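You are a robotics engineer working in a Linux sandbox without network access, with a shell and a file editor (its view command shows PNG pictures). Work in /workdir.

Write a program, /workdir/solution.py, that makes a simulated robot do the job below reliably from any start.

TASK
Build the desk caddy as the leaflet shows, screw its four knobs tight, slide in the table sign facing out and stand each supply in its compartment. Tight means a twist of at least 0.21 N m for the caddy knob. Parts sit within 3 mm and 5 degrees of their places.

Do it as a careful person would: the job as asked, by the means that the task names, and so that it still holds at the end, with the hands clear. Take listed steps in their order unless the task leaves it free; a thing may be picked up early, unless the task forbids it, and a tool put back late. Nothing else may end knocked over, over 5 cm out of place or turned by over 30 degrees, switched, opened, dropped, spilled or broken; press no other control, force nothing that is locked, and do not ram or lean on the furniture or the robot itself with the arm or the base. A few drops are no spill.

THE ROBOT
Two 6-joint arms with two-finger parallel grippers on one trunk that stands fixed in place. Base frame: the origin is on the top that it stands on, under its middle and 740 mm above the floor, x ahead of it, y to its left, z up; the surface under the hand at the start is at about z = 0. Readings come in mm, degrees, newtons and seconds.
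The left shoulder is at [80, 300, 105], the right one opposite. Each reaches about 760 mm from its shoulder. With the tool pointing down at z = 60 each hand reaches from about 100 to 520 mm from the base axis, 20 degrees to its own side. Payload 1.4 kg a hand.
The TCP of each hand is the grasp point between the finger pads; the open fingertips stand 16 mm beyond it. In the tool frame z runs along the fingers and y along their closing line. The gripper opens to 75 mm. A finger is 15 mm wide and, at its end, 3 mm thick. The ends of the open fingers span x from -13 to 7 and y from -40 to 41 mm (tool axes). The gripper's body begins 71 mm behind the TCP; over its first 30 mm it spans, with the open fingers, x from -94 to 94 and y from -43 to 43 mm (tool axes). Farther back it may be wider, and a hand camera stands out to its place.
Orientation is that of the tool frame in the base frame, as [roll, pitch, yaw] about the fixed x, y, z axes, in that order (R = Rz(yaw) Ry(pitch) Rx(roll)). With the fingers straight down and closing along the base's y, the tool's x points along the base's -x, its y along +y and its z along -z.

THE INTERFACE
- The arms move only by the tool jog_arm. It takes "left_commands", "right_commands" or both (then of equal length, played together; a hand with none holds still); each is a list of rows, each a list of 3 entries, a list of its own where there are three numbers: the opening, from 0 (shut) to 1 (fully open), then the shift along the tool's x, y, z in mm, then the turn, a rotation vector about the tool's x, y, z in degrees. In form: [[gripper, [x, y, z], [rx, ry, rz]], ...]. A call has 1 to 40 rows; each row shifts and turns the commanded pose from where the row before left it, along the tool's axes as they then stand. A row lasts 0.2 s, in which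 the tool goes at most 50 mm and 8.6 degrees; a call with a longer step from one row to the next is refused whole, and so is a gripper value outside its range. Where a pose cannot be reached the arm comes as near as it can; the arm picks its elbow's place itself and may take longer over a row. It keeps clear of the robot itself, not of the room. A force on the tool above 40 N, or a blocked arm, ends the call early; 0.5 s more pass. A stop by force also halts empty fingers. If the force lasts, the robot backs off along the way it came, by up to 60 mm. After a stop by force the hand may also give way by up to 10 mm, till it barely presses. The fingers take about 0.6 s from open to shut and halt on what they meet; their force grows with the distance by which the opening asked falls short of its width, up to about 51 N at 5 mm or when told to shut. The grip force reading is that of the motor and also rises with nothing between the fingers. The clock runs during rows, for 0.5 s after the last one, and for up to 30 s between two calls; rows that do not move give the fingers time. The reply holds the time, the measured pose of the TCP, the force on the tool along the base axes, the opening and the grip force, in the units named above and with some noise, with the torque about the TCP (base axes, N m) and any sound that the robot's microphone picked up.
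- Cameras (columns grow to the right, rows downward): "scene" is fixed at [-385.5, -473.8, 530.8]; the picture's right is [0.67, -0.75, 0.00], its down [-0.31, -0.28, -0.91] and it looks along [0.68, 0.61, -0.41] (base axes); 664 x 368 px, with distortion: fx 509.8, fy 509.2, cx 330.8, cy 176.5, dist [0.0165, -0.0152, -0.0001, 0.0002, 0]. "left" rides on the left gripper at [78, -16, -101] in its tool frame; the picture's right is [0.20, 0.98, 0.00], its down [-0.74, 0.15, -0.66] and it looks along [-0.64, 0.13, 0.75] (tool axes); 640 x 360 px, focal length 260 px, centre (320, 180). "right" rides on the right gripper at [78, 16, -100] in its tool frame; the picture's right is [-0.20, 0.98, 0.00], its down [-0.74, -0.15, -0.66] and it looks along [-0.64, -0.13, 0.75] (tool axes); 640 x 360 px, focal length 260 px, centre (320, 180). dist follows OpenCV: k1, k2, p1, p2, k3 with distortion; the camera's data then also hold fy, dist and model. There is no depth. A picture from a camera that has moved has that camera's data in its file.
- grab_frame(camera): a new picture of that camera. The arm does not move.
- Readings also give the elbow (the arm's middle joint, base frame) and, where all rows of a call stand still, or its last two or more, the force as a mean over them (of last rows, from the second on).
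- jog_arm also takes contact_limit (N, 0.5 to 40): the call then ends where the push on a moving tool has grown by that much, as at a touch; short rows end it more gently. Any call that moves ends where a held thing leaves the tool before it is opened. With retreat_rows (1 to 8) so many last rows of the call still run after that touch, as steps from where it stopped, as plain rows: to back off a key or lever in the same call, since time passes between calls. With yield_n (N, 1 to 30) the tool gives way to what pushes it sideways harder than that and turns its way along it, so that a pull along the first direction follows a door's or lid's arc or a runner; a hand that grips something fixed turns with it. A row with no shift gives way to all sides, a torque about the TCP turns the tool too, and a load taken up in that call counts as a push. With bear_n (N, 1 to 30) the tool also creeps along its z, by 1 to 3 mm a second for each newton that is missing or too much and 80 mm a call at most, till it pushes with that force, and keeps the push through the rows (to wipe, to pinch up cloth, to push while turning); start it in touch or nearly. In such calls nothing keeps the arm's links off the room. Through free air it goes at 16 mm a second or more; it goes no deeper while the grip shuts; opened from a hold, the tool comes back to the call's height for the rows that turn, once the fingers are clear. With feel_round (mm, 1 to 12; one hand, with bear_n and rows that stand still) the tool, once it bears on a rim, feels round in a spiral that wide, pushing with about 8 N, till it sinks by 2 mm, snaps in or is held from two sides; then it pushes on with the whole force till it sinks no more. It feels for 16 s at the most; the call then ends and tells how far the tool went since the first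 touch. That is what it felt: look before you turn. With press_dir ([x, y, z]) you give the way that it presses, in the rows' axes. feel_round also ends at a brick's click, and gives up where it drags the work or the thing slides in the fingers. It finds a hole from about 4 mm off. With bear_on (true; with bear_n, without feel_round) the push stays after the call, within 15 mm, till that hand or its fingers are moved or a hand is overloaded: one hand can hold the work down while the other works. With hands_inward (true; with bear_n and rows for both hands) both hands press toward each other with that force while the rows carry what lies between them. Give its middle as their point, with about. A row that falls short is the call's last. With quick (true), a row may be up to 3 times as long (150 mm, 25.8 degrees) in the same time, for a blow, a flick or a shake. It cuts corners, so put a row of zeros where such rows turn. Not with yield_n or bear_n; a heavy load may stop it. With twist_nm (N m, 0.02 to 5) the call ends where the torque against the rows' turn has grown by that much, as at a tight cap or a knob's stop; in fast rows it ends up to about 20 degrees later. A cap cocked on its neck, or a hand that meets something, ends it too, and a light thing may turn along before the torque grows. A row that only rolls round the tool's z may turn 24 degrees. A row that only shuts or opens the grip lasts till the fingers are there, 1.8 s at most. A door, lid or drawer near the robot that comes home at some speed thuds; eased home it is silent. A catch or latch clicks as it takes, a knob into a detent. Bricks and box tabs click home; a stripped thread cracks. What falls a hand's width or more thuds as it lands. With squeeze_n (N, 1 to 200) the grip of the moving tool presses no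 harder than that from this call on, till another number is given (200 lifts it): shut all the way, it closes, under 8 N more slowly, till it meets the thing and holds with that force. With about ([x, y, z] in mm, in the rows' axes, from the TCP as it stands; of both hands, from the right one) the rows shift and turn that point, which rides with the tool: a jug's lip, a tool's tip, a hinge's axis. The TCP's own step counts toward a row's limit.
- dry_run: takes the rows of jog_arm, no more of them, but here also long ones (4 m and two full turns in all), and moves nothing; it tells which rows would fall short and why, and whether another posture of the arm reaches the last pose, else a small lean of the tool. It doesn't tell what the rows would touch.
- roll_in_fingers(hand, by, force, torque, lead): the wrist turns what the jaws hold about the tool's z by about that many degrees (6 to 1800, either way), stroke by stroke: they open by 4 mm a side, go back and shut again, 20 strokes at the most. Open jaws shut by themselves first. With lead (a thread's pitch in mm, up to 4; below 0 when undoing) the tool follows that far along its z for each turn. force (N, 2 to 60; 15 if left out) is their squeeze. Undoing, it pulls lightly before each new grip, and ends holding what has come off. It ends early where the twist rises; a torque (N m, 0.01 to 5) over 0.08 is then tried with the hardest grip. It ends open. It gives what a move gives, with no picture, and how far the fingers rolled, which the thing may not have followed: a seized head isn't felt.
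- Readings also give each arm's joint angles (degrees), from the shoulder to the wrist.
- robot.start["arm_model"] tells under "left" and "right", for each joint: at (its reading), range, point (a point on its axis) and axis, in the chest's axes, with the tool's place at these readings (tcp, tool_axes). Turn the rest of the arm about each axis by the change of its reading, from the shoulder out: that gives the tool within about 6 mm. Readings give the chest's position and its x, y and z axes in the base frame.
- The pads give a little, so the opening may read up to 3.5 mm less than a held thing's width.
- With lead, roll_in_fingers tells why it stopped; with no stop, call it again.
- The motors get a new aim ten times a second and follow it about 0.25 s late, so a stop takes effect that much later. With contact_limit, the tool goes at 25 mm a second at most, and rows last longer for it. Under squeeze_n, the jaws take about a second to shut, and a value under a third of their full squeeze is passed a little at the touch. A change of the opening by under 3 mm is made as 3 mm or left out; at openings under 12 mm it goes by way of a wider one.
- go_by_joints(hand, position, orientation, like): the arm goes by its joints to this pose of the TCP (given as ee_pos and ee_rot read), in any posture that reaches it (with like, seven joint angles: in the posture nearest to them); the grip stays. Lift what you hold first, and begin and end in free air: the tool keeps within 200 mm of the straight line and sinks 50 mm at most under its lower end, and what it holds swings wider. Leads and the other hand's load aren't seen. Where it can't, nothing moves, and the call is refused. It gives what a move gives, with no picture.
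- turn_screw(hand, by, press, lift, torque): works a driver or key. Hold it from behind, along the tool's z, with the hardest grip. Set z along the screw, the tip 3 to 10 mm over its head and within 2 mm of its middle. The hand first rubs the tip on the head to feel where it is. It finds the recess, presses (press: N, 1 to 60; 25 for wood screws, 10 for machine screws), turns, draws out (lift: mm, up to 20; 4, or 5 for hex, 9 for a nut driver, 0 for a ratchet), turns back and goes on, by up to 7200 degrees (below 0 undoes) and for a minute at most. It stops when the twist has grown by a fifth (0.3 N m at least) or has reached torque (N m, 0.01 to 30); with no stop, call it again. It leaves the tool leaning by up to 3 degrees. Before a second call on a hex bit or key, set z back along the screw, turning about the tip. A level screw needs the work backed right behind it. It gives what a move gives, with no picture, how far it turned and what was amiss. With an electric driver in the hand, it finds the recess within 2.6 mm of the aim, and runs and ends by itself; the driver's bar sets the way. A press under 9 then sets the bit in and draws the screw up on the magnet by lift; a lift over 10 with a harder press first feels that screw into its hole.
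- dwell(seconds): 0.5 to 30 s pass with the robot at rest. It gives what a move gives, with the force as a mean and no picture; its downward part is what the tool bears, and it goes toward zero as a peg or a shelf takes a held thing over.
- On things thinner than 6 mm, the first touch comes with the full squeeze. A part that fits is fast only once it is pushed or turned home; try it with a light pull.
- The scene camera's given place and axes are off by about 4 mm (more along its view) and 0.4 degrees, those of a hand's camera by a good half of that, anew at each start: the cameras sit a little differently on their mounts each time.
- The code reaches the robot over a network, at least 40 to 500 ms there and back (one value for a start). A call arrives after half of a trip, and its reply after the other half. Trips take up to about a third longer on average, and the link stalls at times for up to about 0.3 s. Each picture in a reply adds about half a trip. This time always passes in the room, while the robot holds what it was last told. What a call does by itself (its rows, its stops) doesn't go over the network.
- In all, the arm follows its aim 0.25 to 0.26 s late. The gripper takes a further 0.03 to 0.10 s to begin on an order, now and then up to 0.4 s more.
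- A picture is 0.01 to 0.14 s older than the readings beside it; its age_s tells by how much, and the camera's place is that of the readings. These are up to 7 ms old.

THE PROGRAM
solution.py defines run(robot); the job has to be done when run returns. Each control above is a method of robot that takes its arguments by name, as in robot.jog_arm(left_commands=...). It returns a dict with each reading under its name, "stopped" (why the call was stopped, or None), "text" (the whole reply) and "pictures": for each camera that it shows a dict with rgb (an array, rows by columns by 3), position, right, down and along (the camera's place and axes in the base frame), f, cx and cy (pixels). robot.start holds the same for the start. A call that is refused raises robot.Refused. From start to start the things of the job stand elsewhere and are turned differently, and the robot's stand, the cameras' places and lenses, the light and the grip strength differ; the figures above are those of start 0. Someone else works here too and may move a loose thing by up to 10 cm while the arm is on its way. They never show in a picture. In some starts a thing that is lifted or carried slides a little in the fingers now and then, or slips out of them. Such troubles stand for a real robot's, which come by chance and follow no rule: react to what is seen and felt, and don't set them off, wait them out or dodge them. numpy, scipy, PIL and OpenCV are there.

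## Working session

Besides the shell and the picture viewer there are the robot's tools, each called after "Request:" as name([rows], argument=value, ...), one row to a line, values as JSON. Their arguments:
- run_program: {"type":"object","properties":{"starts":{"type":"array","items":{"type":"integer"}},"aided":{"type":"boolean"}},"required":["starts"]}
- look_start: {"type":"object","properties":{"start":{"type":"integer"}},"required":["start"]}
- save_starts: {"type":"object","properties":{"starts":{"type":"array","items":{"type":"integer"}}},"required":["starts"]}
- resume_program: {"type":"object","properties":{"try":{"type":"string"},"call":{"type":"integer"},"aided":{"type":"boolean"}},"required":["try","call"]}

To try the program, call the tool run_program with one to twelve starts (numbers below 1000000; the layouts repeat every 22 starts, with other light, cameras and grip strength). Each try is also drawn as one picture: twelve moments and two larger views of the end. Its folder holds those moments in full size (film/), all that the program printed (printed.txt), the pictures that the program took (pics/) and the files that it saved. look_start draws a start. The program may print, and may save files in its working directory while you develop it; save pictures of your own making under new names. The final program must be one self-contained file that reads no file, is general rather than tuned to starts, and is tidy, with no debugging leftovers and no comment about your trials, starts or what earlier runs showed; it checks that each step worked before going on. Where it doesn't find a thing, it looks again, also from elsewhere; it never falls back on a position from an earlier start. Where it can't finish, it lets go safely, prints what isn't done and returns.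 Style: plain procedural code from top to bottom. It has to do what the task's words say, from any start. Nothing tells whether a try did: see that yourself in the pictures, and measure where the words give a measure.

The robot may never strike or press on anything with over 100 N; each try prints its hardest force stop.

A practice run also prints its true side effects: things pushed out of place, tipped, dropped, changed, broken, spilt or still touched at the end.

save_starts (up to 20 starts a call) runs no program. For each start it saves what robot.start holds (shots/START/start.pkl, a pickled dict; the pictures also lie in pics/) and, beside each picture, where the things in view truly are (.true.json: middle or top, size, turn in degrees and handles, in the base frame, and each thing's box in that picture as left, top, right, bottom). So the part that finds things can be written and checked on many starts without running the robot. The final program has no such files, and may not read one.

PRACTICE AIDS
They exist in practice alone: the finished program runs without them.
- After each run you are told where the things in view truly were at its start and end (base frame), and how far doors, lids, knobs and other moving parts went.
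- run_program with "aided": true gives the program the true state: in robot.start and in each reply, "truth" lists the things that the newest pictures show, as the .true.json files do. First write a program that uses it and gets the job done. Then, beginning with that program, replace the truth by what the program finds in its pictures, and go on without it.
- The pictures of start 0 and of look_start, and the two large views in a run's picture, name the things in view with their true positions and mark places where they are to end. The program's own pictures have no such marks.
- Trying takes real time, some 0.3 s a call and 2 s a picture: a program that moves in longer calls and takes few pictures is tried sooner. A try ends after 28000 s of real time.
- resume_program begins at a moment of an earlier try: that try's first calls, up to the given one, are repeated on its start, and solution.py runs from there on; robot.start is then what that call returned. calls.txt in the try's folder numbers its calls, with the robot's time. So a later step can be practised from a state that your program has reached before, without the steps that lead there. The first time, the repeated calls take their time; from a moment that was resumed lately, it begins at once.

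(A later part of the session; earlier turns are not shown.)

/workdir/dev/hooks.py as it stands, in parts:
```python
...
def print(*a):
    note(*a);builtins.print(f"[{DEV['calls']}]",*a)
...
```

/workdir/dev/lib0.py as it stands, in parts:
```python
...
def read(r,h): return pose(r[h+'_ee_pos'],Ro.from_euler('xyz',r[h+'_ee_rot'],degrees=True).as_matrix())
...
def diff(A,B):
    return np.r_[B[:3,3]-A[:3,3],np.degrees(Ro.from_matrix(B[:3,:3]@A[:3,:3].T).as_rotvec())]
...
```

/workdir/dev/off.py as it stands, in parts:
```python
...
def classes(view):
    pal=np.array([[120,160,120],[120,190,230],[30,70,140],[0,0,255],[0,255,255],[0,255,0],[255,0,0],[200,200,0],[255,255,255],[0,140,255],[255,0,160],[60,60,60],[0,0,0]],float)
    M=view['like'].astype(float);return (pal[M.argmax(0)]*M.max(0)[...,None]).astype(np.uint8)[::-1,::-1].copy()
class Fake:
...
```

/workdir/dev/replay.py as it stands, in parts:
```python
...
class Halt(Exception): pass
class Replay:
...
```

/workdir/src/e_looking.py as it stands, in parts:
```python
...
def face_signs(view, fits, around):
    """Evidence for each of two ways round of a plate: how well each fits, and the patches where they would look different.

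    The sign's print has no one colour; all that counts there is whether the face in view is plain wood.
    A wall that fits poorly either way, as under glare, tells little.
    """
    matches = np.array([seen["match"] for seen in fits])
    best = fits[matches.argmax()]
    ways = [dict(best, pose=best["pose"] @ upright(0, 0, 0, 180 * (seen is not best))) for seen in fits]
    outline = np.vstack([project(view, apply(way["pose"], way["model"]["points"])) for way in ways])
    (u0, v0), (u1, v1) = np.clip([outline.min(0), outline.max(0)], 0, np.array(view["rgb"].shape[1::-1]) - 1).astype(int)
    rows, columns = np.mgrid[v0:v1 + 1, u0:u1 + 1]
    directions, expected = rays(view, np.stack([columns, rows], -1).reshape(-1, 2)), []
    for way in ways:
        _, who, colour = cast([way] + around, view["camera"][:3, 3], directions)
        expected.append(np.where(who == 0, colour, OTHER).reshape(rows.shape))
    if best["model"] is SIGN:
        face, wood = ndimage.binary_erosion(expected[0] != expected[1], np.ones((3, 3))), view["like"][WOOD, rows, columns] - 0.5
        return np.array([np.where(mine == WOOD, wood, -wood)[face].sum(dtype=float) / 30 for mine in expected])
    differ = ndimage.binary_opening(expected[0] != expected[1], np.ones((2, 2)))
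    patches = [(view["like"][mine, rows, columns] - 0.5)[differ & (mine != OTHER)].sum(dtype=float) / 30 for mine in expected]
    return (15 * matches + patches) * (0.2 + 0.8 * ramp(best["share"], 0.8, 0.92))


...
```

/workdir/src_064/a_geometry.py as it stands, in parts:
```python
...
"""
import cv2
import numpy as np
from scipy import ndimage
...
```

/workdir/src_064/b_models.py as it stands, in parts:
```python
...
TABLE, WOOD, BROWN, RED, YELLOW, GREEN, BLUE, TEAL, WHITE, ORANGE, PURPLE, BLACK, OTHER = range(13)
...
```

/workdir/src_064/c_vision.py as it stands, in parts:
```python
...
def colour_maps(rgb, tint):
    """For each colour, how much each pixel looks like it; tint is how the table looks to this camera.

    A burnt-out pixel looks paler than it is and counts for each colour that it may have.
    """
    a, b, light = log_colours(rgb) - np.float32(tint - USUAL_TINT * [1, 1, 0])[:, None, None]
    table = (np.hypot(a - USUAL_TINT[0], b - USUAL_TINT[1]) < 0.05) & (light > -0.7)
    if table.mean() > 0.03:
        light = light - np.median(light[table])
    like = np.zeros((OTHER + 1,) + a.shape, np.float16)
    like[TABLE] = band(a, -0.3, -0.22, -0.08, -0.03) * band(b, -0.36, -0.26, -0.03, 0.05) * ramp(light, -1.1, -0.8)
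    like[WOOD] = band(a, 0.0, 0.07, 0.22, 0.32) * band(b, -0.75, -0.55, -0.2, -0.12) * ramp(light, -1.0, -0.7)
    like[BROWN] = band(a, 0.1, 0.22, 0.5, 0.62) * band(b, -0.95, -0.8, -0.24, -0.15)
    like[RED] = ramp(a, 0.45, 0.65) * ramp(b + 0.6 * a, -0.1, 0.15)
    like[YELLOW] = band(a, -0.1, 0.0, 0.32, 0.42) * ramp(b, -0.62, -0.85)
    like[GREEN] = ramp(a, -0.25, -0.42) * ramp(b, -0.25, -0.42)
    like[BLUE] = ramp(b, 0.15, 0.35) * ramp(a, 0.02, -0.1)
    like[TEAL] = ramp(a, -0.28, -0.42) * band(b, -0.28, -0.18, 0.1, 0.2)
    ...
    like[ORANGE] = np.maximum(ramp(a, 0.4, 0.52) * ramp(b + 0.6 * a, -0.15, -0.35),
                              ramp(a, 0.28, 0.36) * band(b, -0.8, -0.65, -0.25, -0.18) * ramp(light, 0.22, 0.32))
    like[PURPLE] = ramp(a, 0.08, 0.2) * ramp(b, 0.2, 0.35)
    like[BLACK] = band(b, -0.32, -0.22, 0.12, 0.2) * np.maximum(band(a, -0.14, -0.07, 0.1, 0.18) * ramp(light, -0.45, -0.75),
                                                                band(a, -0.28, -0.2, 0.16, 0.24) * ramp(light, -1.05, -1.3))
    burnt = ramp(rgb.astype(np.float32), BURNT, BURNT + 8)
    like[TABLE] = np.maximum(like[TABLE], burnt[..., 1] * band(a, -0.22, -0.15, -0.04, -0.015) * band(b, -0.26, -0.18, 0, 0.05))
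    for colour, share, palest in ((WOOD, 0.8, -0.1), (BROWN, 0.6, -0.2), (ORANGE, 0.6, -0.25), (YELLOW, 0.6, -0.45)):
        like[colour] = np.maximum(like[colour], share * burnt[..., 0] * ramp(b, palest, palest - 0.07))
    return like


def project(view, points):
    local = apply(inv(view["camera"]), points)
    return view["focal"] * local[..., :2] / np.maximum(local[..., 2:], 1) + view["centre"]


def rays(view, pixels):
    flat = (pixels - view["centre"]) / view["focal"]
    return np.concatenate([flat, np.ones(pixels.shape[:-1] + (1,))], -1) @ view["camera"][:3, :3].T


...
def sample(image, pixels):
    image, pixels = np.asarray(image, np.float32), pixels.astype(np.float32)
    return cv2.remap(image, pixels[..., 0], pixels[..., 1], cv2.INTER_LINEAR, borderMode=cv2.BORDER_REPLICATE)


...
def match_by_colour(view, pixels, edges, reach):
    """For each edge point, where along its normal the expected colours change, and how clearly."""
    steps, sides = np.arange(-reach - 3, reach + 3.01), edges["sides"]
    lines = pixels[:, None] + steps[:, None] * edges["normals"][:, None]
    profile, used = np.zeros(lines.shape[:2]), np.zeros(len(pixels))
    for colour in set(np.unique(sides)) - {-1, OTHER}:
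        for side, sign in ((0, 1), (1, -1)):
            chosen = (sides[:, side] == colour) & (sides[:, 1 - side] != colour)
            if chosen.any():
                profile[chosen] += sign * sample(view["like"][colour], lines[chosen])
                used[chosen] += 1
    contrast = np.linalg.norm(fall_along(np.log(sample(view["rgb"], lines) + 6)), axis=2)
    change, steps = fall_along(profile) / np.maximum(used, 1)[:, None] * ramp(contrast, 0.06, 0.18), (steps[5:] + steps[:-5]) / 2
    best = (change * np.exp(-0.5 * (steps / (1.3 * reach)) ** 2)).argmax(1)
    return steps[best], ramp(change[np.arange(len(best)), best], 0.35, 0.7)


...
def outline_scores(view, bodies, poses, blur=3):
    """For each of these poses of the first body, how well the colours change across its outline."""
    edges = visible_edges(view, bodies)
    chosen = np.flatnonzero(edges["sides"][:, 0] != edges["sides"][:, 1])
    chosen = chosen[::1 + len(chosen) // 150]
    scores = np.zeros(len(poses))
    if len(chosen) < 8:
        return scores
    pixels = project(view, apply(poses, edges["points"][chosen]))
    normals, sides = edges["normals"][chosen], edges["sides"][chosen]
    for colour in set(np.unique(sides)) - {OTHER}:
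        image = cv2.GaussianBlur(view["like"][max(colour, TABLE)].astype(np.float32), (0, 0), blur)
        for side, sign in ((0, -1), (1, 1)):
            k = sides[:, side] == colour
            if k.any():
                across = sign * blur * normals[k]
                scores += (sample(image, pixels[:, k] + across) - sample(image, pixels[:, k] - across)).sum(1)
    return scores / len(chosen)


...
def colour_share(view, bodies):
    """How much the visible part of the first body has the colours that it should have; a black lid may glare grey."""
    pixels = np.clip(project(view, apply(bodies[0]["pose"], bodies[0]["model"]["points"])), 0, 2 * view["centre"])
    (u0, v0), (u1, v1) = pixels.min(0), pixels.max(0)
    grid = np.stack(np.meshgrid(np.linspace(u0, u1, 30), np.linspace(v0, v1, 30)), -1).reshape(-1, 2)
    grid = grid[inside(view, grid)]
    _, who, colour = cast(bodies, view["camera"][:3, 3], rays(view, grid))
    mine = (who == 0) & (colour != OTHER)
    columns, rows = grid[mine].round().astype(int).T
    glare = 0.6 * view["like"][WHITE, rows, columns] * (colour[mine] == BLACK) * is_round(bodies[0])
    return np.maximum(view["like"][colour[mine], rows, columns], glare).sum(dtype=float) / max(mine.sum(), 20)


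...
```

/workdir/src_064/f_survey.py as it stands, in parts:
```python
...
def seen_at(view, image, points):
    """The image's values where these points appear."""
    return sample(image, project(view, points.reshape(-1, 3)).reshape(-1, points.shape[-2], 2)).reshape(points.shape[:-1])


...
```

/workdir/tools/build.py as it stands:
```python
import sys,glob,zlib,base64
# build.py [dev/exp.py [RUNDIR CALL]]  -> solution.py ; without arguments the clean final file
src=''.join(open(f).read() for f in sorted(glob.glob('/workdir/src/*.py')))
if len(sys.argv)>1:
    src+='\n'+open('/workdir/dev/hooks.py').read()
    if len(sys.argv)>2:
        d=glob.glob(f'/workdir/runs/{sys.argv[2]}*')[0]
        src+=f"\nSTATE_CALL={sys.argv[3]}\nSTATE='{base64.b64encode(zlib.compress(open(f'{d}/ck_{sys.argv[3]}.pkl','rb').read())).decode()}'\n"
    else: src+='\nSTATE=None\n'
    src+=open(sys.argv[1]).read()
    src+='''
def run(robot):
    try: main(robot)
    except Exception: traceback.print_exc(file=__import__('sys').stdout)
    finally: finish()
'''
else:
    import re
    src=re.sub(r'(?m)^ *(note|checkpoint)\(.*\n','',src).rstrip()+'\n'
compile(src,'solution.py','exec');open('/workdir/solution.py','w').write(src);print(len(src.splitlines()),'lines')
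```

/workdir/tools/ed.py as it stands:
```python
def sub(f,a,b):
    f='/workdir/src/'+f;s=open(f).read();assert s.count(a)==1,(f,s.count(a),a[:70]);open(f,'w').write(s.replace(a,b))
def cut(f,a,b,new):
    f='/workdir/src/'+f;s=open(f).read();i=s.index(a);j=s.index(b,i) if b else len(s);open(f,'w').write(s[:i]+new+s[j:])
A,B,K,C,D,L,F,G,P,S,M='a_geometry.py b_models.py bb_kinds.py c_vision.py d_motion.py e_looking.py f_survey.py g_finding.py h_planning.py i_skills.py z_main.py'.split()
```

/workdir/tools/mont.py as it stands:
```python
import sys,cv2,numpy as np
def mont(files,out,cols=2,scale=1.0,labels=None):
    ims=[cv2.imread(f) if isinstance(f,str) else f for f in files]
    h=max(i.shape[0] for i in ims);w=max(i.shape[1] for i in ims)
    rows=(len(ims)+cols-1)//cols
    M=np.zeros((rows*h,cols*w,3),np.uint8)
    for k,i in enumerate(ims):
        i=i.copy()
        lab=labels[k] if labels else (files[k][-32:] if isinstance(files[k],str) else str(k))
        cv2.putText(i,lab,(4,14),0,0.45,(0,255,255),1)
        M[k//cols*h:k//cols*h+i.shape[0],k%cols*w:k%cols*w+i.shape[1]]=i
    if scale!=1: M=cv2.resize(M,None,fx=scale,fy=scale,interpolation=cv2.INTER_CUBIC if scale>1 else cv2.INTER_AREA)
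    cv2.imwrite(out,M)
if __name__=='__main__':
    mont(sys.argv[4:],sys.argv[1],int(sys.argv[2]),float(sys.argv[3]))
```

```bash
cd /workdir && cat src/f_survey.py src/g_finding.py
```

```text
# ---------------------------------------------------------------- finding everything on the table

def table_places(step):
    """A grid over the part of the table that the arms may reach."""
    return np.stack(np.meshgrid(np.arange(-100, 721, step), np.arange(-1000, 1061, step), [0.0], indexing="ij"), -1)[:, :, 0]


def seen_at(view, image, points):
    """The image's values where these points appear."""
    return sample(image, project(view, points.reshape(-1, 3)).reshape(-1, points.shape[-2], 2)).reshape(points.shape[:-1])


def widened(view, colour, pixels):
    return cv2.dilate(view["like"][colour].astype(np.float32), np.ones((pixels, pixels)))


def base_guesses(views):
    """Poses at which a view shows a wooden square with the four stripes round it, the best first."""
    guesses, places = [], table_places(10).reshape(-1, 3)
    inner = np.array([(x, y, FLOOR) for x in (-40, 0, 40) for y in (-40, 0, 40)])
    stripe = np.array([(x, y, FLOOR) for x in (-22, 0, 22) for y in (-54, -63, -72)])
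    for view in views:
        sight = sight_of(view["camera"], view["free"], places)
        near = np.flatnonzero((sight > 0.15) & (places[:, X] < 480))
        near = near[seen_at(view, view["like"][WOOD], places[near, None] + inner).mean(1) > 0.5] if len(near) else near
        if len(near):
            poses = (pose(places[near])[:, None] @ pose(R=spin(Z, np.arange(0, 360.0, 10))))[:800].reshape(-1, 4, 4)
            stripes = [seen_at(view, widened(view, colour, 5), apply(poses @ upright(0, 0, 0, 90 * k), stripe))
                       for k, colour in enumerate((RED, YELLOW, GREEN, BLUE))]
            scores = np.reshape(stripes, (4, -1, 3, 3)).max(3).mean((0, 2))
            scores *= seen_at(view, view["like"][WOOD], apply(poses, inner)).mean(1)
            guesses.append((scores.max() * sight[near[scores.argmax() // 36]] ** 0.2, poses[scores.argmax()], view))
    return sorted(guesses, key=lambda guess: -guess[0])


def nearest_hands(job, place):
    return sorted(job["hands"], key=lambda hand: np.linalg.norm(arm_root(hand) - place))


def places_near(hand, radius):
    places = table_places(45).reshape(-1, 3)
    return places[(np.linalg.norm(places - arm_root(hand), axis=1) < radius) & (places[:, X] < 560)]


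def get_bearings(job):
    """Looks over the table with both hands, finds the base and calibrates on it; returns the views."""
    views, sightings, open_views = [], [], {}
    job.update(UNKNOWN_ROOM, hands=list(SIDE))
    for hand in SIDE:
        set_opening(job, hand, 75)
        open_views[hand] = [look(job, hand)]
        park(job, hand)
        open_views[hand].append(look(job, hand))
        set_opening(job, hand, 0)
    for _ in range(3):
        for hand in SIDE:
            views += look_over(job, hand, places_near(hand, 680), 8, [v for v in views if v["hand"] == hand])
            measure_tint(job, [v for v in views + open_views[hand] if v["hand"] == hand])
            measure_mount(job, open_views[hand])
        for view in views:
            place_camera(job, view)
        for _, job["caddy"]["pose"], view in base_guesses(views)[:6]:
            if sight_base(job, view, sightings, 18):
                break
        if sightings:
            break
    else:
        raise RuntimeError("the base is nowhere to be seen")
    job["caddy"]["state"] = "loose"
    for hand in nearest_hands(job, job["caddy"]["pose"][:3, 3]):
        if not calibrate(job, hand, sightings, views):
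            job["hands"].remove(hand)
    for view in views:
        place_camera(job, view)
    return [view for view in views if view["hand"] in job["hands"]]


def table_share(views, points):
    """For each point, how much of the sight of it goes through to the bare table; pixels whose red is burnt out tell nothing."""
    sight, table = np.zeros((2, len(points)))
    for view in views:
        weight, pixels = clear_sight(view, points), nearest_pixels(view, points)
        weight = weight ** 2 * (weight > 0.04) * (view["rgb"][..., 0][pixels] < BURNT)
        sight, table = sight + weight, table + weight * view["like"][TABLE][pixels]
    return table / (sight + 1e-9)


def map_room(job, views):
    """Notes where the leaflets and the walls begin, and where the table is covered by something unknown."""
    for view in views:
        note_cover(job, view)
    places = table_places(10)
    x, y = places[:, 0, X], places[0, :, Y]
    share = table_share(views, places.reshape(-1, 3)).reshape(len(x), len(y))
    bare, surely_bare = share > 0.15, share > 0.85 * np.percentile(share, 90)
    covered = ~ndimage.binary_opening(bare, np.ones((3, 3))) & (x > NEAREST_LEAFLET)[:, None]
    far = np.where(ndimage.binary_opening(covered, np.ones((7, 9))), x[:, None], x[-1]).min(0) - 5
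    lanes = y[surely_bare[x < NEAREST_LEAFLET].mean(0) > 0.25]
    right, left = lanes.min(initial=-NEAREST_WALL), lanes.max(initial=NEAREST_WALL)
    rows = x[surely_bare[:, (right <= y) & (y <= left)].mean(1) > 0.15]
    job["far edge"], job["side edges"] = (y, ndimage.minimum_filter1d(far, 5)), (right, left)
    job["back wall"] = min(np.percentile(far, 85), rows.max(initial=NEAREST_BACK_WALL))
    job["clutter"] = KDTree(places[~bare][is_vacant(job, places[~bare], 25), :2])


def note_cover(job, view):
    """Notes for each pixel how far off the nearest known thing is that covers it."""
    view["cover"] = np.full(view["rgb"].shape[:2], 1e4, np.float32)
    middles = [(apply(inv(view["camera"]) @ t["pose"], t["model"]["points"].mean(0)), t) for t in standing_things(job)]
    for middle, thing in sorted(middles, key=lambda m: -m[0][Z]):
        if middle[Z] > 80:
            outline = project(view, apply(thing["pose"], thing["model"]["points"])).astype(np.int32)
            cv2.fillConvexPoly(view["cover"], cv2.convexHull(outline), float(middle[Z]))


def clear_sight(view, points):
    """How well the view shows each point, where no known thing is in the way."""
    depth = apply(inv(view["camera"]), points)[..., Z]
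    return sight_of(view["camera"], view["free"], points) * (depth < view["cover"][nearest_pixels(view, points)])


def agreement(views, poses, marks, colours):
    """For each pose, how well the views agree that these marks have one of these colours."""
    points = apply(poses, np.array(marks, float))
    sight, match = np.full(points.shape[:2], 0.1), np.zeros(points.shape[:2])
    for view in views:
        near = np.flatnonzero(sight_of(view["camera"], view["free"], points[:, 0]) > 0.06)
        weight = clear_sight(view, points[near].reshape(-1, 3)).reshape(-1, len(marks))
        image = np.max([widened(view, colour, 4) for colour in colours], 0)
        sight[near] += weight
        match[near] += weight * image[nearest_pixels(view, points[near])].T
    return (match / sight).mean(1)


def grounded(job, places):
    """These places, on the table or on the base."""
    on_base = np.abs(apply(inv(job["caddy"]["pose"]), places)[:, :2]).max(1) < 70
    return np.c_[places[:, :2], FLOOR * on_base]


def is_vacant(job, places, margin=8):
    """Which of these places are not taken by anything known."""
    spots = grounded(job, places)[:, None] + [0, 0, 9]
    return np.min([gap_to_room(job, spots, 0)] + [gap_to_thing(t, spots, margin) for t in standing_things(job)], 0) > 0


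def solitude(job, places):
    """Less than 1 for places within something large and unknown."""
    return 1 - 0.5 * ramp(job["clutter"].query_ball_point(places[:, :2], 60, return_length=True), 20, 50)


def likely_poses(job, views, thing):
    """Where the thing may be, the best first: its colours are there and not round about."""
    marks, colours, (reach, _, length) = thing["marks"], thing["colours"], thing["model"]["bounds"][1]
    rest, places = centred(thing, thing["rest"]), grounded(job, table_places(6).reshape(-1, 3))
    places = places[is_vacant(job, places) & (is_lying(thing) | (places[:, Z] == 0))]
    first = agreement(views, pose(places) @ rest, marks[np.abs(apply(rest, marks)[:, :2]).max(1) < 1], colours)
    first -= agreement(views, pose(places), [(0, 0, 15 + (2 * reach if is_lying(thing) else length))], colours) / 2
    places = places[np.argsort(-first * solitude(job, places))[:max(1, min(700, (first > 0.2).sum()))]]
    poses = (pose(places[:, None], spin(Z, np.arange(0, 360.0, 10 if has_heading(thing) else 360))) @ rest).reshape(-1, 4, 4)
    about = np.array([*(spin(Z, np.arange(0, 360.0, 90)) @ [reach + 14, 0, 0.7 * length]), (0, 0, length + 14), (0, 0, -14)])
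    scores = agreement(views, poses, marks, colours) - agreement(views, poses, about[apply(rest, about)[:, Z] > 0], colours)
    scores *= solitude(job, poses[:, :3, 3])
    if thing["rack"]:
        scores *= ramp(agreement(views, poses, RACK_MARKS, [BROWN]), -0.1, 0.5)
    found = []
    while len(found) < 5 + thing["count"] and scores.max() > 0.15:
        found.append(poses[scores.argmax()])
        note("likely", thing["name"], scores.max(), found[-1][:2, 3], yaw_of(found[-1]))
        scores[np.linalg.norm((poses - found[-1])[:, :2, 3], axis=1) < 35] = 0
    return found


def confirm(job, views, thing):
    """Fits the thing to the views that show its supposed place best; tells how well they bear it out."""
    corners, marks = apply(thing["pose"], np.array(thing["model"]["bounds"])), apply(thing["pose"], thing["marks"])
    sights = np.array([sight_of(v["camera"], v["free"], corners).min() * (clear_sight(v, marks) > 0).mean() for v in views])
    found, matches = [], []
    for n in np.argsort(-sights)[:min(6, (sights > 0.06).sum())]:
        matches.append(locate(job, views[n], thing, 24 if thing["thickness"] > 28 else 12))
        if matches[-1]:
            found.append([*thing["pose"][:3, 3], yaw_of(thing["pose"] @ inv(thing["rest"]))])
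            shift = np.subtract(found, found[-1])
            shift = np.median(np.c_[shift[:, :3], wrap(shift[:, 3], 360 / len(thing["signs"]))], 0)
            thing["pose"] = levelled(pose(shift[:3]) @ turned(thing["pose"], shift[3]), thing["rest"])
    note("confirm", thing["name"], thing["pose"][:2, 3], np.array(matches))
    return sum(sorted(matches)[-3:]) / np.clip(len(matches), 1.3, 3)


def has_room(job, thing):
    """Whether the thing can be where it is supposed to be, without being inside anything known."""
    marks = apply(thing["pose"], thing["marks"])
    return is_vacant(job, marks[:1])[0] and (thing["rack"] or all(gap_to_thing(rack, marks[None], 0) > 0 for rack in job["racks"]))


def find(job, views, kind, least=0.45):
    """Looks in the views for the lost things of this kind, which must match this well; lying ones a little better."""
    for rest in kind["rests"]:
        lost, candidates = [t for t in lost_things(job) if t["name"] == kind["name"]], []
        for view in views if lost else []:
            note_cover(job, view)
        for guess in likely_poses(job, views, dict(lost[0], rest=rest)) if lost else []:
            seen = dict(lost[0], rest=pose([0, 0, guess[Z, 3]], rest[:3, :3]), pose=guess, signs=0 * lost[0]["signs"], state="loose")
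            candidates.append((confirm(job, views, seen), seen))
        for match, seen in sorted(candidates, key=lambda c: -c[0]):
            if lost and match > least + 0.08 * is_lying(seen) and has_room(job, seen):
                lost.pop(0).update(seen)
                job["racks"] += [rack_of(seen)] * seen["rack"]
                note("found", seen["name"], match, seen["pose"][:3, 3], yaw_of(seen["pose"]), seen["signs"])


def lost_things(job):
    return [t for t in job["things"] if t["state"] == "lost"]


def pushed_aside(job):
    """The things that can no longer stand where they were seen, since the caddy has come there."""
    return [t for t in standing_things(job)[1:]
            if not is_lying(t) and gap_to_thing(job["caddy"], raised(t["pose"], 3)[None, :3, 3], t["thickness"] / 2) < -5]


def find_caddy(job, views):
    """Looks in the views for the caddy near where it was."""
    seen = [dict(job["caddy"]) for _ in views]
    matches = [locate(job, view, caddy, 112) for view, caddy in zip(views, seen)]
    if max(matches, default=0) > 0.4:
        job["caddy"].update(seen[np.argmax(matches)], state="loose")


def look_round(job, places, count, earlier=()):
    """Takes up to count pictures of these places with each hand that is near them."""
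    views = []
    for hand in job["hands"]:
        near = places[np.linalg.norm(places - arm_root(hand), axis=1) < 660]
        if len(near) > len(places) / 5:
            views += look_over(job, hand, near[::1 + len(near) // 400], count, [*earlier, *views])
    return views


def survey(job):
    """Maps the table and finds the things on it, with closer looks at all that is not bare table."""
    views = get_bearings(job)
    map_room(job, views)
    for _ in range(3):
        views += look_round(job, np.pad(job["clutter"].data, ((0, 0), (0, 1))), 4, views)
        for least in (0.6, 0.45):
            for kind in KINDS:
                find(job, views, kind, least)
            map_room(job, views)
        if not lost_things(job):
            break
    job["floor"] = OVER_CLUTTER


def search(job, thing):
    """Looks for a lost thing, first round where it was last seen and then farther off."""
    job["floor"], views, places = OVER_EVERYTHING, [], table_places(25).reshape(-1, 3)
    for hand in [hand for hand in job["hands"] if not job["held"][hand]]:
        job["opening"][hand] = 0
    for radius, count in ((150, 3), (300, 4), (2000, 8)):
        near = places[np.linalg.norm(places - thing.get("pose", job["caddy"]["pose"])[:3, 3], axis=1) < radius]
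        views += look_round(job, near[gap_to_room(job, near[:, None], 0) > 0], count, views)
        if thing is job["caddy"]:
            find_caddy(job, views)
        else:
            find(job, views, thing)
        if thing["state"] != "lost":
            job["floor"] = OVER_CLUTTER
            return
    raise RuntimeError(f"the {thing['name']} is nowhere to be seen")
```

View /workdir/v/v1.png

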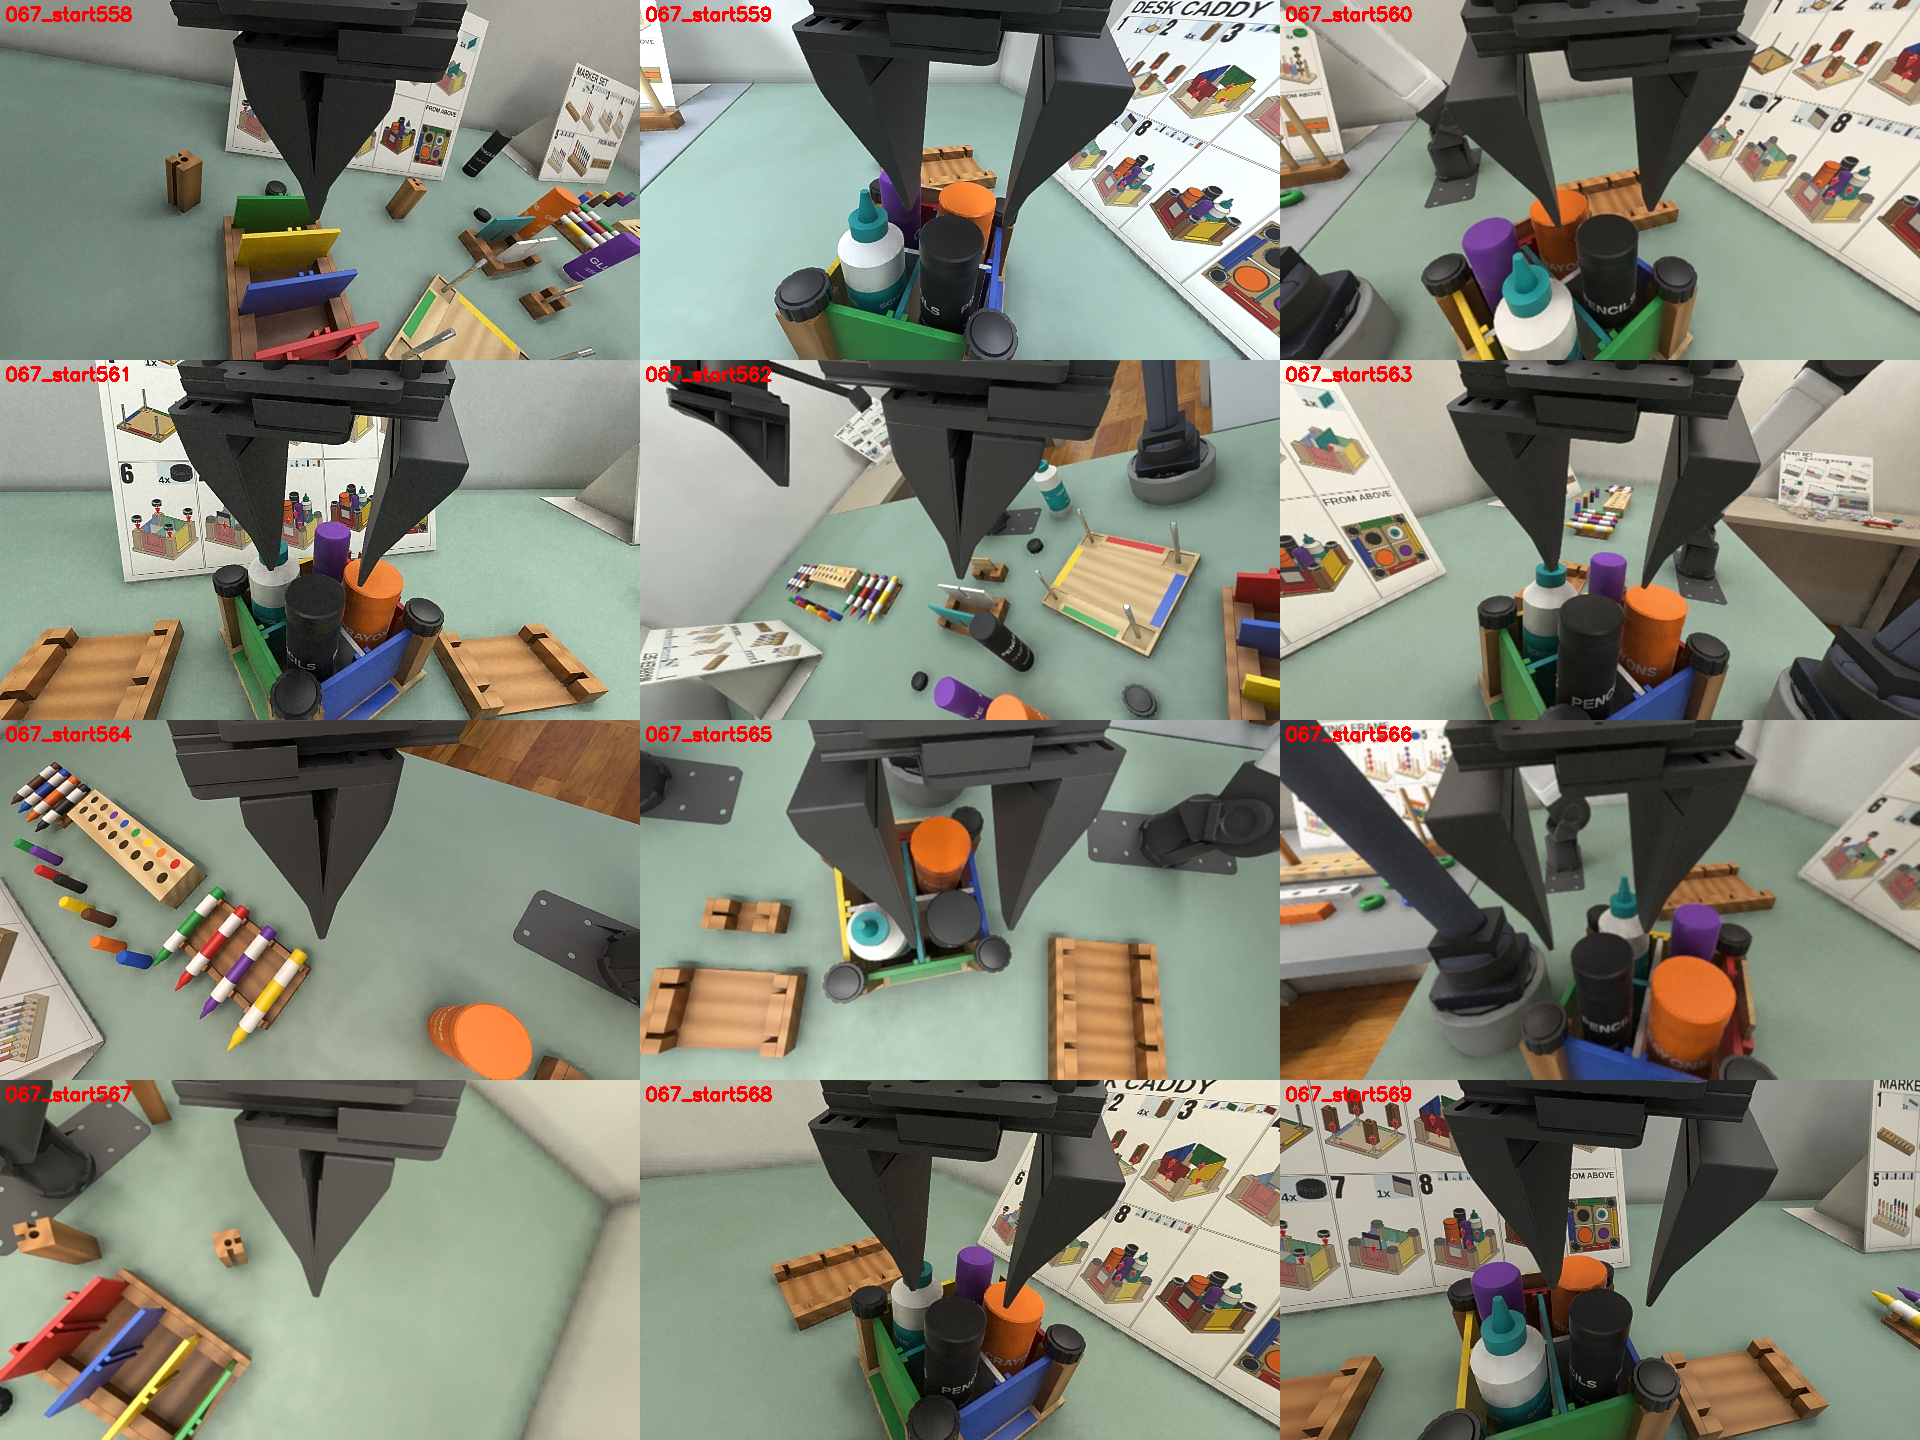

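```bash
cd /workdir && cat > /tmp/e1.py <<'EOF'
exec(open('/workdir/tools/ed.py').read())
sub(A,'import cv2\n','import zlib\n\nimport cv2\n')
sub(C,'''    """For each colour, how much each pixel looks like it; tint is how the table looks to this camera.
''','''    """For each colour, a packed map of how much each pixel looks like it; tint is how the table looks to this camera.
''')
sub(C,'''palest - 0.07))
    return like
''','''palest - 0.07))
    return [zlib.compress(cv2.convertScaleAbs(plane, alpha=255), 1) for plane in like]


def likeness(view, colour):
    """How much each pixel of the view looks like this colour."""
    return np.frombuffer(zlib.decompress(view["like"][colour]), np.uint8).reshape(view["rgb"].shape[:2]) / np.float32(255)


def likeness_at(view, colours, rows, columns):
    """How much each of these pixels looks like the colour given for it."""
    return sum((likeness(view, colour)[rows, columns] * (colours == colour) for colour in np.unique(colours)), np.zeros(rows.shape))
''')
sub(C,'like = np.zeros((OTHER + 1,) + a.shape, np.float16)','like = np.zeros((OTHER + 1,) + a.shape, np.float32)')
sub(C,'''    for colour in set(np.unique(sides)) - {-1, OTHER}:
''','''    for colour in set(np.unique(sides)) - {-1, OTHER}:
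        image = likeness(view, colour)
''')
sub(C,'sample(view["like"][colour], lines[chosen])','sample(image, lines[chosen])')
sub(C,'view["like"][max(colour, TABLE)].astype(np.float32)','likeness(view, max(colour, TABLE))')
sub(C,'view["like"][WHITE, rows, columns]','likeness(view, WHITE)[rows, columns]')
sub(C,'np.maximum(view["like"][colour[mine], rows, columns], glare).sum(dtype=float)','np.maximum(likeness_at(view, colour[mine], rows, columns), glare).sum()')
sub(L,'view["like"][WOOD, rows, columns] - 0.5','likeness(view, WOOD)[rows, columns] - 0.5')
sub(L,'(view["like"][mine, rows, columns] - 0.5)[differ & (mine != OTHER)].sum(dtype=float)','(likeness_at(view, mine, rows, columns) - 0.5)[differ & (mine != OTHER)].sum()')
sub(L,'[face].sum(dtype=float)','[face].sum()')
sub(F,'view["like"][colour].astype(np.float32)','likeness(view, colour)')
sub(F,'seen_at(view, view["like"][WOOD], places[near','seen_at(view, likeness(view, WOOD), places[near')
sub(F,'seen_at(view, view["like"][WOOD], apply','seen_at(view, likeness(view, WOOD), apply')
sub(G,'view["like"][TABLE][pixels]','likeness(view, TABLE)[pixels]')
sub(G,'1e4, np.float32)','10000, np.uint16)')
EOF
python3 /tmp/e1.py && grep -n '"like"' src/*.py | cut -c1-120; cat > /tmp/a.py <<'EOF'
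import pickle,time,glob
def load(d):
    g={}
    for f in sorted(glob.glob(f'/workdir/{d}/*.py')): exec(compile(open(f).read(),f,'exec'),g)
    return g
N,O=load('src'),load('src_067')
import numpy as np,cv2
L=pickle.load(open('/tmp/small_067_start559_175.pkl','rb'))
for l in [l for l in L if l[0]=='view'][10:50:10]:
    rgb=cv2.imdecode(l[2]['png'],1);t0=time.time();o=O['colour_maps'](rgb,l[2]['tint']);t1=time.time();n=N['colour_maps'](rgb,l[2]['tint']);t2=time.time()
    a=[o[c].astype(np.float32) for c in range(13)];t3=time.time();b=[N['likeness'](dict(like=n,rgb=rgb),c) for c in range(13)];t4=time.time()
    print(np.round(1000*np.diff([t0,t1,t2,t3,t4])),sum(map(len,n)),np.abs(np.array(a)-b).max(),b[0].dtype)
EOF
python3 /tmp/a.py;  python3 dev/z41.py 067_start559 175
```

```text
src/c_vision.py:46:    return np.frombuffer(zlib.decompress(view["like"][colour]), np.uint8).reshape(view["rgb"].shape[:
src/e_looking.py:40:        view["like"] = colour_maps(view["rgb"], tint)
[31. 33.  6.  6.] 226906 0.0021982193 float32
[28. 26.  5.  3.] 133078 0.0021924973 float32
[28. 24.  5.  3.] 103163 0.0021982193 float32
[28. 24.  5.  3.] 93779 0.002196312 float32
imports (96, 96, 47)
log (136, 136, 87) uint8
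DIVERGED at 72 grab_frame jog_arm
halt 72  ['replay', 'attempt', 'attempt', 'f', 'survey', 'get_bearings', 'calibrate', 'look', 'g']
end (215, 261, 158) 3.321644429 {}
[[198.6]
 [502.3]
 [159.2]]
```

```bash
cd /workdir && python3 - <<'EOF'
s=open('dev/z41.py').read()
s=s.replace("import time,tracemalloc","""def loose(s,name):
    def g(**k):
        nxt=min([c for c in s.V if c>s.n],default=None)
        if nxt is None: raise Halt()
        if name=='dry_run': return dict(text='')
        if name!='grab_frame': return dict(s.C[max(c for c in s.C if c<nxt and s.C[c][2]=='jog_arm')][4])
        s.n=nxt;v=s.V[nxt];return dict(pictures={v['hand']:dict(rgb=cv2.imdecode(v['png'],1),f=v['f'],cx=v['c'][0]+.5,cy=v['c'][1]+.5)})
    return g
Replay.__getattr__=loose
import time,tracemalloc""")
open('dev/z42.py','w').write(s)
EOF
python3 dev/z42.py 067_start559 175 > /tmp/m1.txt 2>&1 & (sed "s#0\[56\]\*#067_start56[01]#; s/\[:32\]/[:5]/" dev/z40.py > /tmp/b.py; python3 /tmp/b.py); wait; cat /tmp/m1.txt; sed -i "s/M=view\['like'\].astype(float)/M=np.array([likeness(view,c) for c in range(13)])/" dev/off.py; for s in 559 560 561 563 565 566 568 569; do echo == $s; grep -hE "socket|PULLED" runs/067_start$s/notes.txt | cut -c1-110; done
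```

```text
32
067_start560 492 yellow wall [2.63 1.69 0.94 0.85 0.74] [-118.  -13.  134.]
067_start560 490 yellow wall [2.97 1.95 1.02 0.9  0.77] [-123.  -13.  136.]
067_start561 325 blue wall [3.17 0.94 2.23 0.91 0.81] [103.  19. 158.]
067_start561 323 blue wall [3.19 1.43 1.76 0.96 0.8 ] [104.  25. 159.]
067_start561 320 blue wall [3.26 2.01 1.25 0.99 0.77] [111.  25. 195.]
imports (96, 96, 47)
log (135, 136, 87) uint8
halt 167  ['replay', 'attempt', 'attempt', 'f', 'advance', 'build', 'insert', 'enter_level', 'lower_to', 'carry_on', 'move_straight', 'drive', 'g']
end (257, 282, 199) 52.472239005 {}
[[ 197.3  389.7  282.4  407.8  101.1  204.4  292.3  337.1  248.7  295.6  255.8  190.2   38.7  354.1  166.7  463.9  346.    53.2  350.6  421.2]
 [ 500.4  390.   148.1  527.   100.6  706.9  702.2  706.6  704.   344.1  344.1  344.3  663.6  494.6  571.2  862.4  606.7  592.9  260.9  175.4]
 [ 159.3    0.     0.    -0.    -0.   -90.1   90.1  -90.1  -90.   -90.2   90.   -90.3 -142.5  -29.4 -110.8 -131.9   -0.     0.    -0.     0. ]]
== 559
[419 725s] socket -1.49 [-0.34 -1.43  0.19  0.48  0.19 -1.49]
[421 728s] socket -1.55 [-0.02 -1.49  0.09  0.39  0.19 -1.55]
[423 731s] socket -1.61 [ 0.28 -1.47  0.18  0.23  0.28 -1.61]
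[425 734s] socket -1.57 [ 0.87 -1.52  0.34  0.12  0.19 -1.57]
[480 818s] socket 1.59 [-2.17 -1.63  0.64  0.05 -0.13  1.59]
[482 821s] socket 1.6 [-2.18 -1.68  0.53  0.16 -0.14  1.6 ]
[484 824s] socket 1.67 [-2.12 -1.68  0.32  0.19 -0.09  1.67]
[486 827s] socket 1.76 [-2.21 -1.66  0.69  0.24  0.02  1.76]
[697 1195s] PULLED [0.11 0.11 0.2  0.22 0.18 0.42] 0.08
[806 1411s] PULLED [0.15 0.17 0.25 0.29 0.28 0.44] 0.08
[914 1631s] PULLED [-0.02 -0.04  0.   -0.02 -0.03  0.    0.    0.    0.   -0.01] 0.08
[932 1660s] PULLED [0.02 0.07 0.2  0.16 0.3  0.29 0.3 ] 0.08
[1102 1976s] PULLED [0.19 0.28 0.16 0.41] 0.08
== 560
[273 440s] socket 1.11 [-2.84 -1.39  0.12  0.02 -0.3   1.11]
[275 443s] socket 1.25 [-3.08 -1.48  0.   -0.11 -0.2   1.25]
[277 446s] socket 1.42 [-3.44 -1.64 -0.14  0.21 -0.33  1.42]
[279 449s] socket 1.4 [-3.53 -1.59 -0.28  0.06 -0.13  1.4 ]
[413 643s] socket 1.0 [-1.16 -1.46 -0.79  0.24  0.19  1.  ]
[415 646s] socket 1.06 [-1.17 -1.58 -0.92  0.11  0.25  1.06]
[417 649s] socket 1.12 [-1.13 -1.63 -0.83 -0.01  0.31  1.12]
[419 651s] socket 1.21 [-1.09 -1.68 -0.99 -0.    0.25  1.21]
[474 734s] socket 1.49 [ 2.71 -1.7  -0.6  -0.27  0.2   1.49]
[476 737s] socket 1.45 [ 2.77 -1.63 -0.52 -0.32  0.04  1.45]
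[478 740s] socket 1.53 [ 2.69 -1.62 -0.83 -0.37  0.04  1.53]
[721 1122s] PULLED [0.2  0.2  0.1  0.2  0.31 0.32 0.36] 0.08
[828 1330s] PULLED [0.25 0.3  0.31 0.33] 0.08
[960 1578s] PULLED [0.19 0.19 0.3  0.26 0.34] 0.08
[1092 1819s] PULLED [0.15 0.22 0.18 0.19 0.2  0.24 0.26 0.2  0.21 0.27] 0.08
[1103 1836s] PULLED [0.18 0.26 0.3  0.26 0.31] 0.08
== 561
[274 446s] socket 1.86 [ 1.57 -2.48  0.34  0.21 -0.44  1.86]
[276 449s] socket 1.98 [ 1.81 -2.87  0.31  0.34 -0.4   1.98]
[278 451s] socket 2.05 [ 1.96 -2.84  0.3   0.42 -0.31  2.05]
[644 1027s] PULLED [0.24 0.18 0.23 0.31 0.29 0.31] 0.08
[739 1204s] PULLED [0.29 0.31 0.21 0.31] 0.08
[870 1448s] PULLED [0.22 0.23 0.37] 0.08
[1012 1709s] PULLED [0.25 0.3  0.33] 0.08
== 563
[414 593s] socket 1.28 [-1.72  0.42 -0.42 -0.34  0.24  1.28]
[416 596s] socket 1.38 [-1.72  0.54 -0.39 -0.29  0.21  1.38]
[418 598s] socket 1.32 [-1.7   0.56 -0.17 -0.25  0.22  1.33]
[629 922s] PULLED [0.17 0.14 0.2  0.31 0.29 0.2  0.19 0.27] 0.09
[753 1131s] PULLED [0.21 0.22 0.27 0.34 0.31] 0.09
[923 1407s] PULLED [0.17 0.28 0.26 0.28 0.33] 0.08
[1032 1597s] PULLED [0.14 0.2  0.24 0.31 0.27 0.27 0.29] 0.09
== 565
[593 872s] PULLED [0.06 0.13 0.16 0.24 0.32 0.26 0.21 0.26 0.28 0.19] 0.08
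[608 887s] PULLED [0.31] 0.08
[725 1078s] PULLED [-0.05 -0.07 -0.06 -0.03 -0.04 -0.04 -0.02 -0.05 -0.04 -0.08] 0.1
[744 1113s] PULLED [0.11 0.21 0.22 0.33 0.24 0.28 0.36] 0.1
[896 1360s] PULLED [0.13 0.17 0.25 0.21 0.31 0.21 0.26 0.39] 0.08
[1006 1556s] PULLED [0.1  0.11 0.11 0.15 0.29 0.28 0.2  0.25 0.21 0.2 ] 0.08
[1013 1566s] PULLED [0.24 0.33] 0.08
== 566
[271 483s] socket 1.08 [-1.16 -1.37  0.34  0.01 -0.37  1.08]
[427 736s] socket 1.32 [-0.43  2.22 -1.33  0.31  0.16  1.32]
[429 739s] socket 1.52 [-0.43  2.22 -1.21  0.59  0.2   1.52]
[641 1134s] PULLED [ 0.17  0.23  0.2   0.13 -0.02  0.23  0.24  0.27  0.29  0.29] 0.08
[647 1144s] PULLED [0.38] 0.08
[778 1413s] PULLED [0.21 0.3  0.32 0.37] 0.08
[931 1706s] PULLED [0.04 0.15 0.17 0.26 0.23 0.29 0.34] 0.09
[1085 2011s] PULLED [0.22 0.3  0.29 0.37] 0.09
== 568
[232 408s] socket 1.5 [-1.36 -1.58  0.75  0.29 -0.22  1.5 ]
[234 410s] socket 1.53 [-1.41 -1.59  0.75  0.16 -0.21  1.53]
[310 525s] socket 1.21 [-1.07 -0.38  0.39  0.1   0.01  1.21]
[312 527s] socket 1.31 [-1.01 -0.45  0.55 -0.07  0.01  1.31]
[439 710s] socket -0.33 [ 0.21  0.36  0.13 -0.12 -0.13 -0.33]
[441 712s] socket -0.39 [ 0.31  0.53  0.6  -0.13 -0.08 -0.39]
[443 715s] socket -0.44 [ 0.34  0.59  0.68 -0.13 -0.12 -0.44]
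[445 718s] socket -0.54 [ 0.42  0.72  0.72 -0.23 -0.12 -0.54]
[496 787s] socket -1.53 [ 1.44  0.22  1.2  -0.22  0.21 -1.53]
[498 790s] socket -1.46 [ 1.41  0.37  0.9  -0.33  0.05 -1.46]
[500 792s] socket -1.52 [ 1.49  0.37  0.65 -0.46  0.11 -1.52]
[502 795s] socket -1.56 [ 1.53  0.43  0.42 -0.51  0.18 -1.56]
[720 1167s] PULLED [0.16 0.09 0.28 0.22 0.22 0.24 0.36] 0.08
[823 1369s] PULLED [0.13 0.18 0.2  0.17 0.23 0.18 0.3  0.21 0.18 0.28] 0.1
[836 1390s] PULLED [0.21 0.25 0.17 0.2  0.25 0.27 0.25 0.32] 0.1
[937 1582s] PULLED [0.19 0.22 0.24 0.33 0.24 0.25 0.31] 0.08
[1132 1918s] PULLED [0.22 0.27 0.09 0.23 0.2  0.19 0.32 0.22 0.28 0.3 ] 0.09
== 569
[283 507s] socket 1.6 [1.28 1.69 1.11 0.15 0.01 1.6 ]
[285 510s] socket 1.68 [ 1.28  1.76  0.94  0.24 -0.03  1.68]
[287 512s] socket 1.62 [ 1.24  1.64  1.36  0.33 -0.12  1.62]
[768 1347s] PULLED [0.14 0.23 0.25 0.15 0.29 0.2  0.4 ] 0.09
[868 1556s] PULLED [0.13 0.27 0.23 0.3  0.3  0.3 ] 0.08
[968 1767s] PULLED [0.25 0.24 0.31 0.3  0.32] 0.08
[1173 2140s] PULLED [0.26 0.38] 0.08
```

```bash
cd /workdir && python3 tools/build.py && python3 - <<'EOF'
import ast,re,collections
s=open('/workdir/solution.py').read();t=ast.parse(s)
used=collections.Counter(n.id for n in ast.walk(t) if isinstance(n,ast.Name) and isinstance(n.ctx,ast.Load))
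tops=[n.name for n in t.body if isinstance(n,ast.FunctionDef)]+[x.id for n in t.body if isinstance(n,ast.Assign) for x in ast.walk(n.targets[0]) if isinstance(x,ast.Name)]
print('unused',[n for n in tops if not used[n]],'dups',[n for n,c in collections.Counter(tops).items() if c>1])
for f in [n for n in ast.walk(t) if isinstance(n,ast.FunctionDef)]:
    ld={n.id for n in ast.walk(f) if isinstance(n,ast.Name) and isinstance(n.ctx,ast.Load)}
    st={n.id for n in ast.walk(f) if isinstance(n,ast.Name) and isinstance(n.ctx,ast.Store)}|{a.arg for a in f.args.args}
    if st-ld-{'_'}: print(f.name,st-ld)
import builtins
allst={n.id for n in ast.walk(t) if isinstance(n,ast.Name) and isinstance(n.ctx,ast.Store)}|{n.arg for n in ast.walk(t) if isinstance(n,ast.arg)}|{n.name for n in ast.walk(t) if isinstance(n,ast.FunctionDef)}|{a.asname or a.name for n in ast.walk(t) if isinstance(n,(ast.Import,ast.ImportFrom)) for a in n.names}
print('undefined',set(used)-allst-set(dir(builtins)))
print('long',[i for i,l in enumerate(s.split('\n')) if len(l)>140],'blank runs',len(re.findall(r'\n{4,}',s)),re.findall(r'\b(?:note|checkpoint|open|truth|pickle)\(',s))
EOF
cp solution.py final_068.py; cp -r src src_068; head -16 solution.py; nohup sh -c 'for i in $(seq 1 700); do echo $(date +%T) $(free -m | awk "/Mem/{print \$3}"); sleep 10; done' > /tmp/mem.log 2>&1 &
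```

```text
2497 lines
unused ['run'] dups ['RED', 'WALL']
undefined set()
long [] blank runs 0 []
"""Builds the desk caddy: posts, walls, dividers, knobs, table sign and supplies.

Lengths are in mm, angles in degrees, poses are 4 x 4 matrices. Everything that is known about the
robot and the table is kept in one dict, `job`.
"""
import zlib

import cv2
import numpy as np
from scipy import ndimage
from scipy.optimize import least_squares
from scipy.spatial import ConvexHull, KDTree
from scipy.spatial.transform import Rotation

# ---------------------------------------------------------------- poses
```

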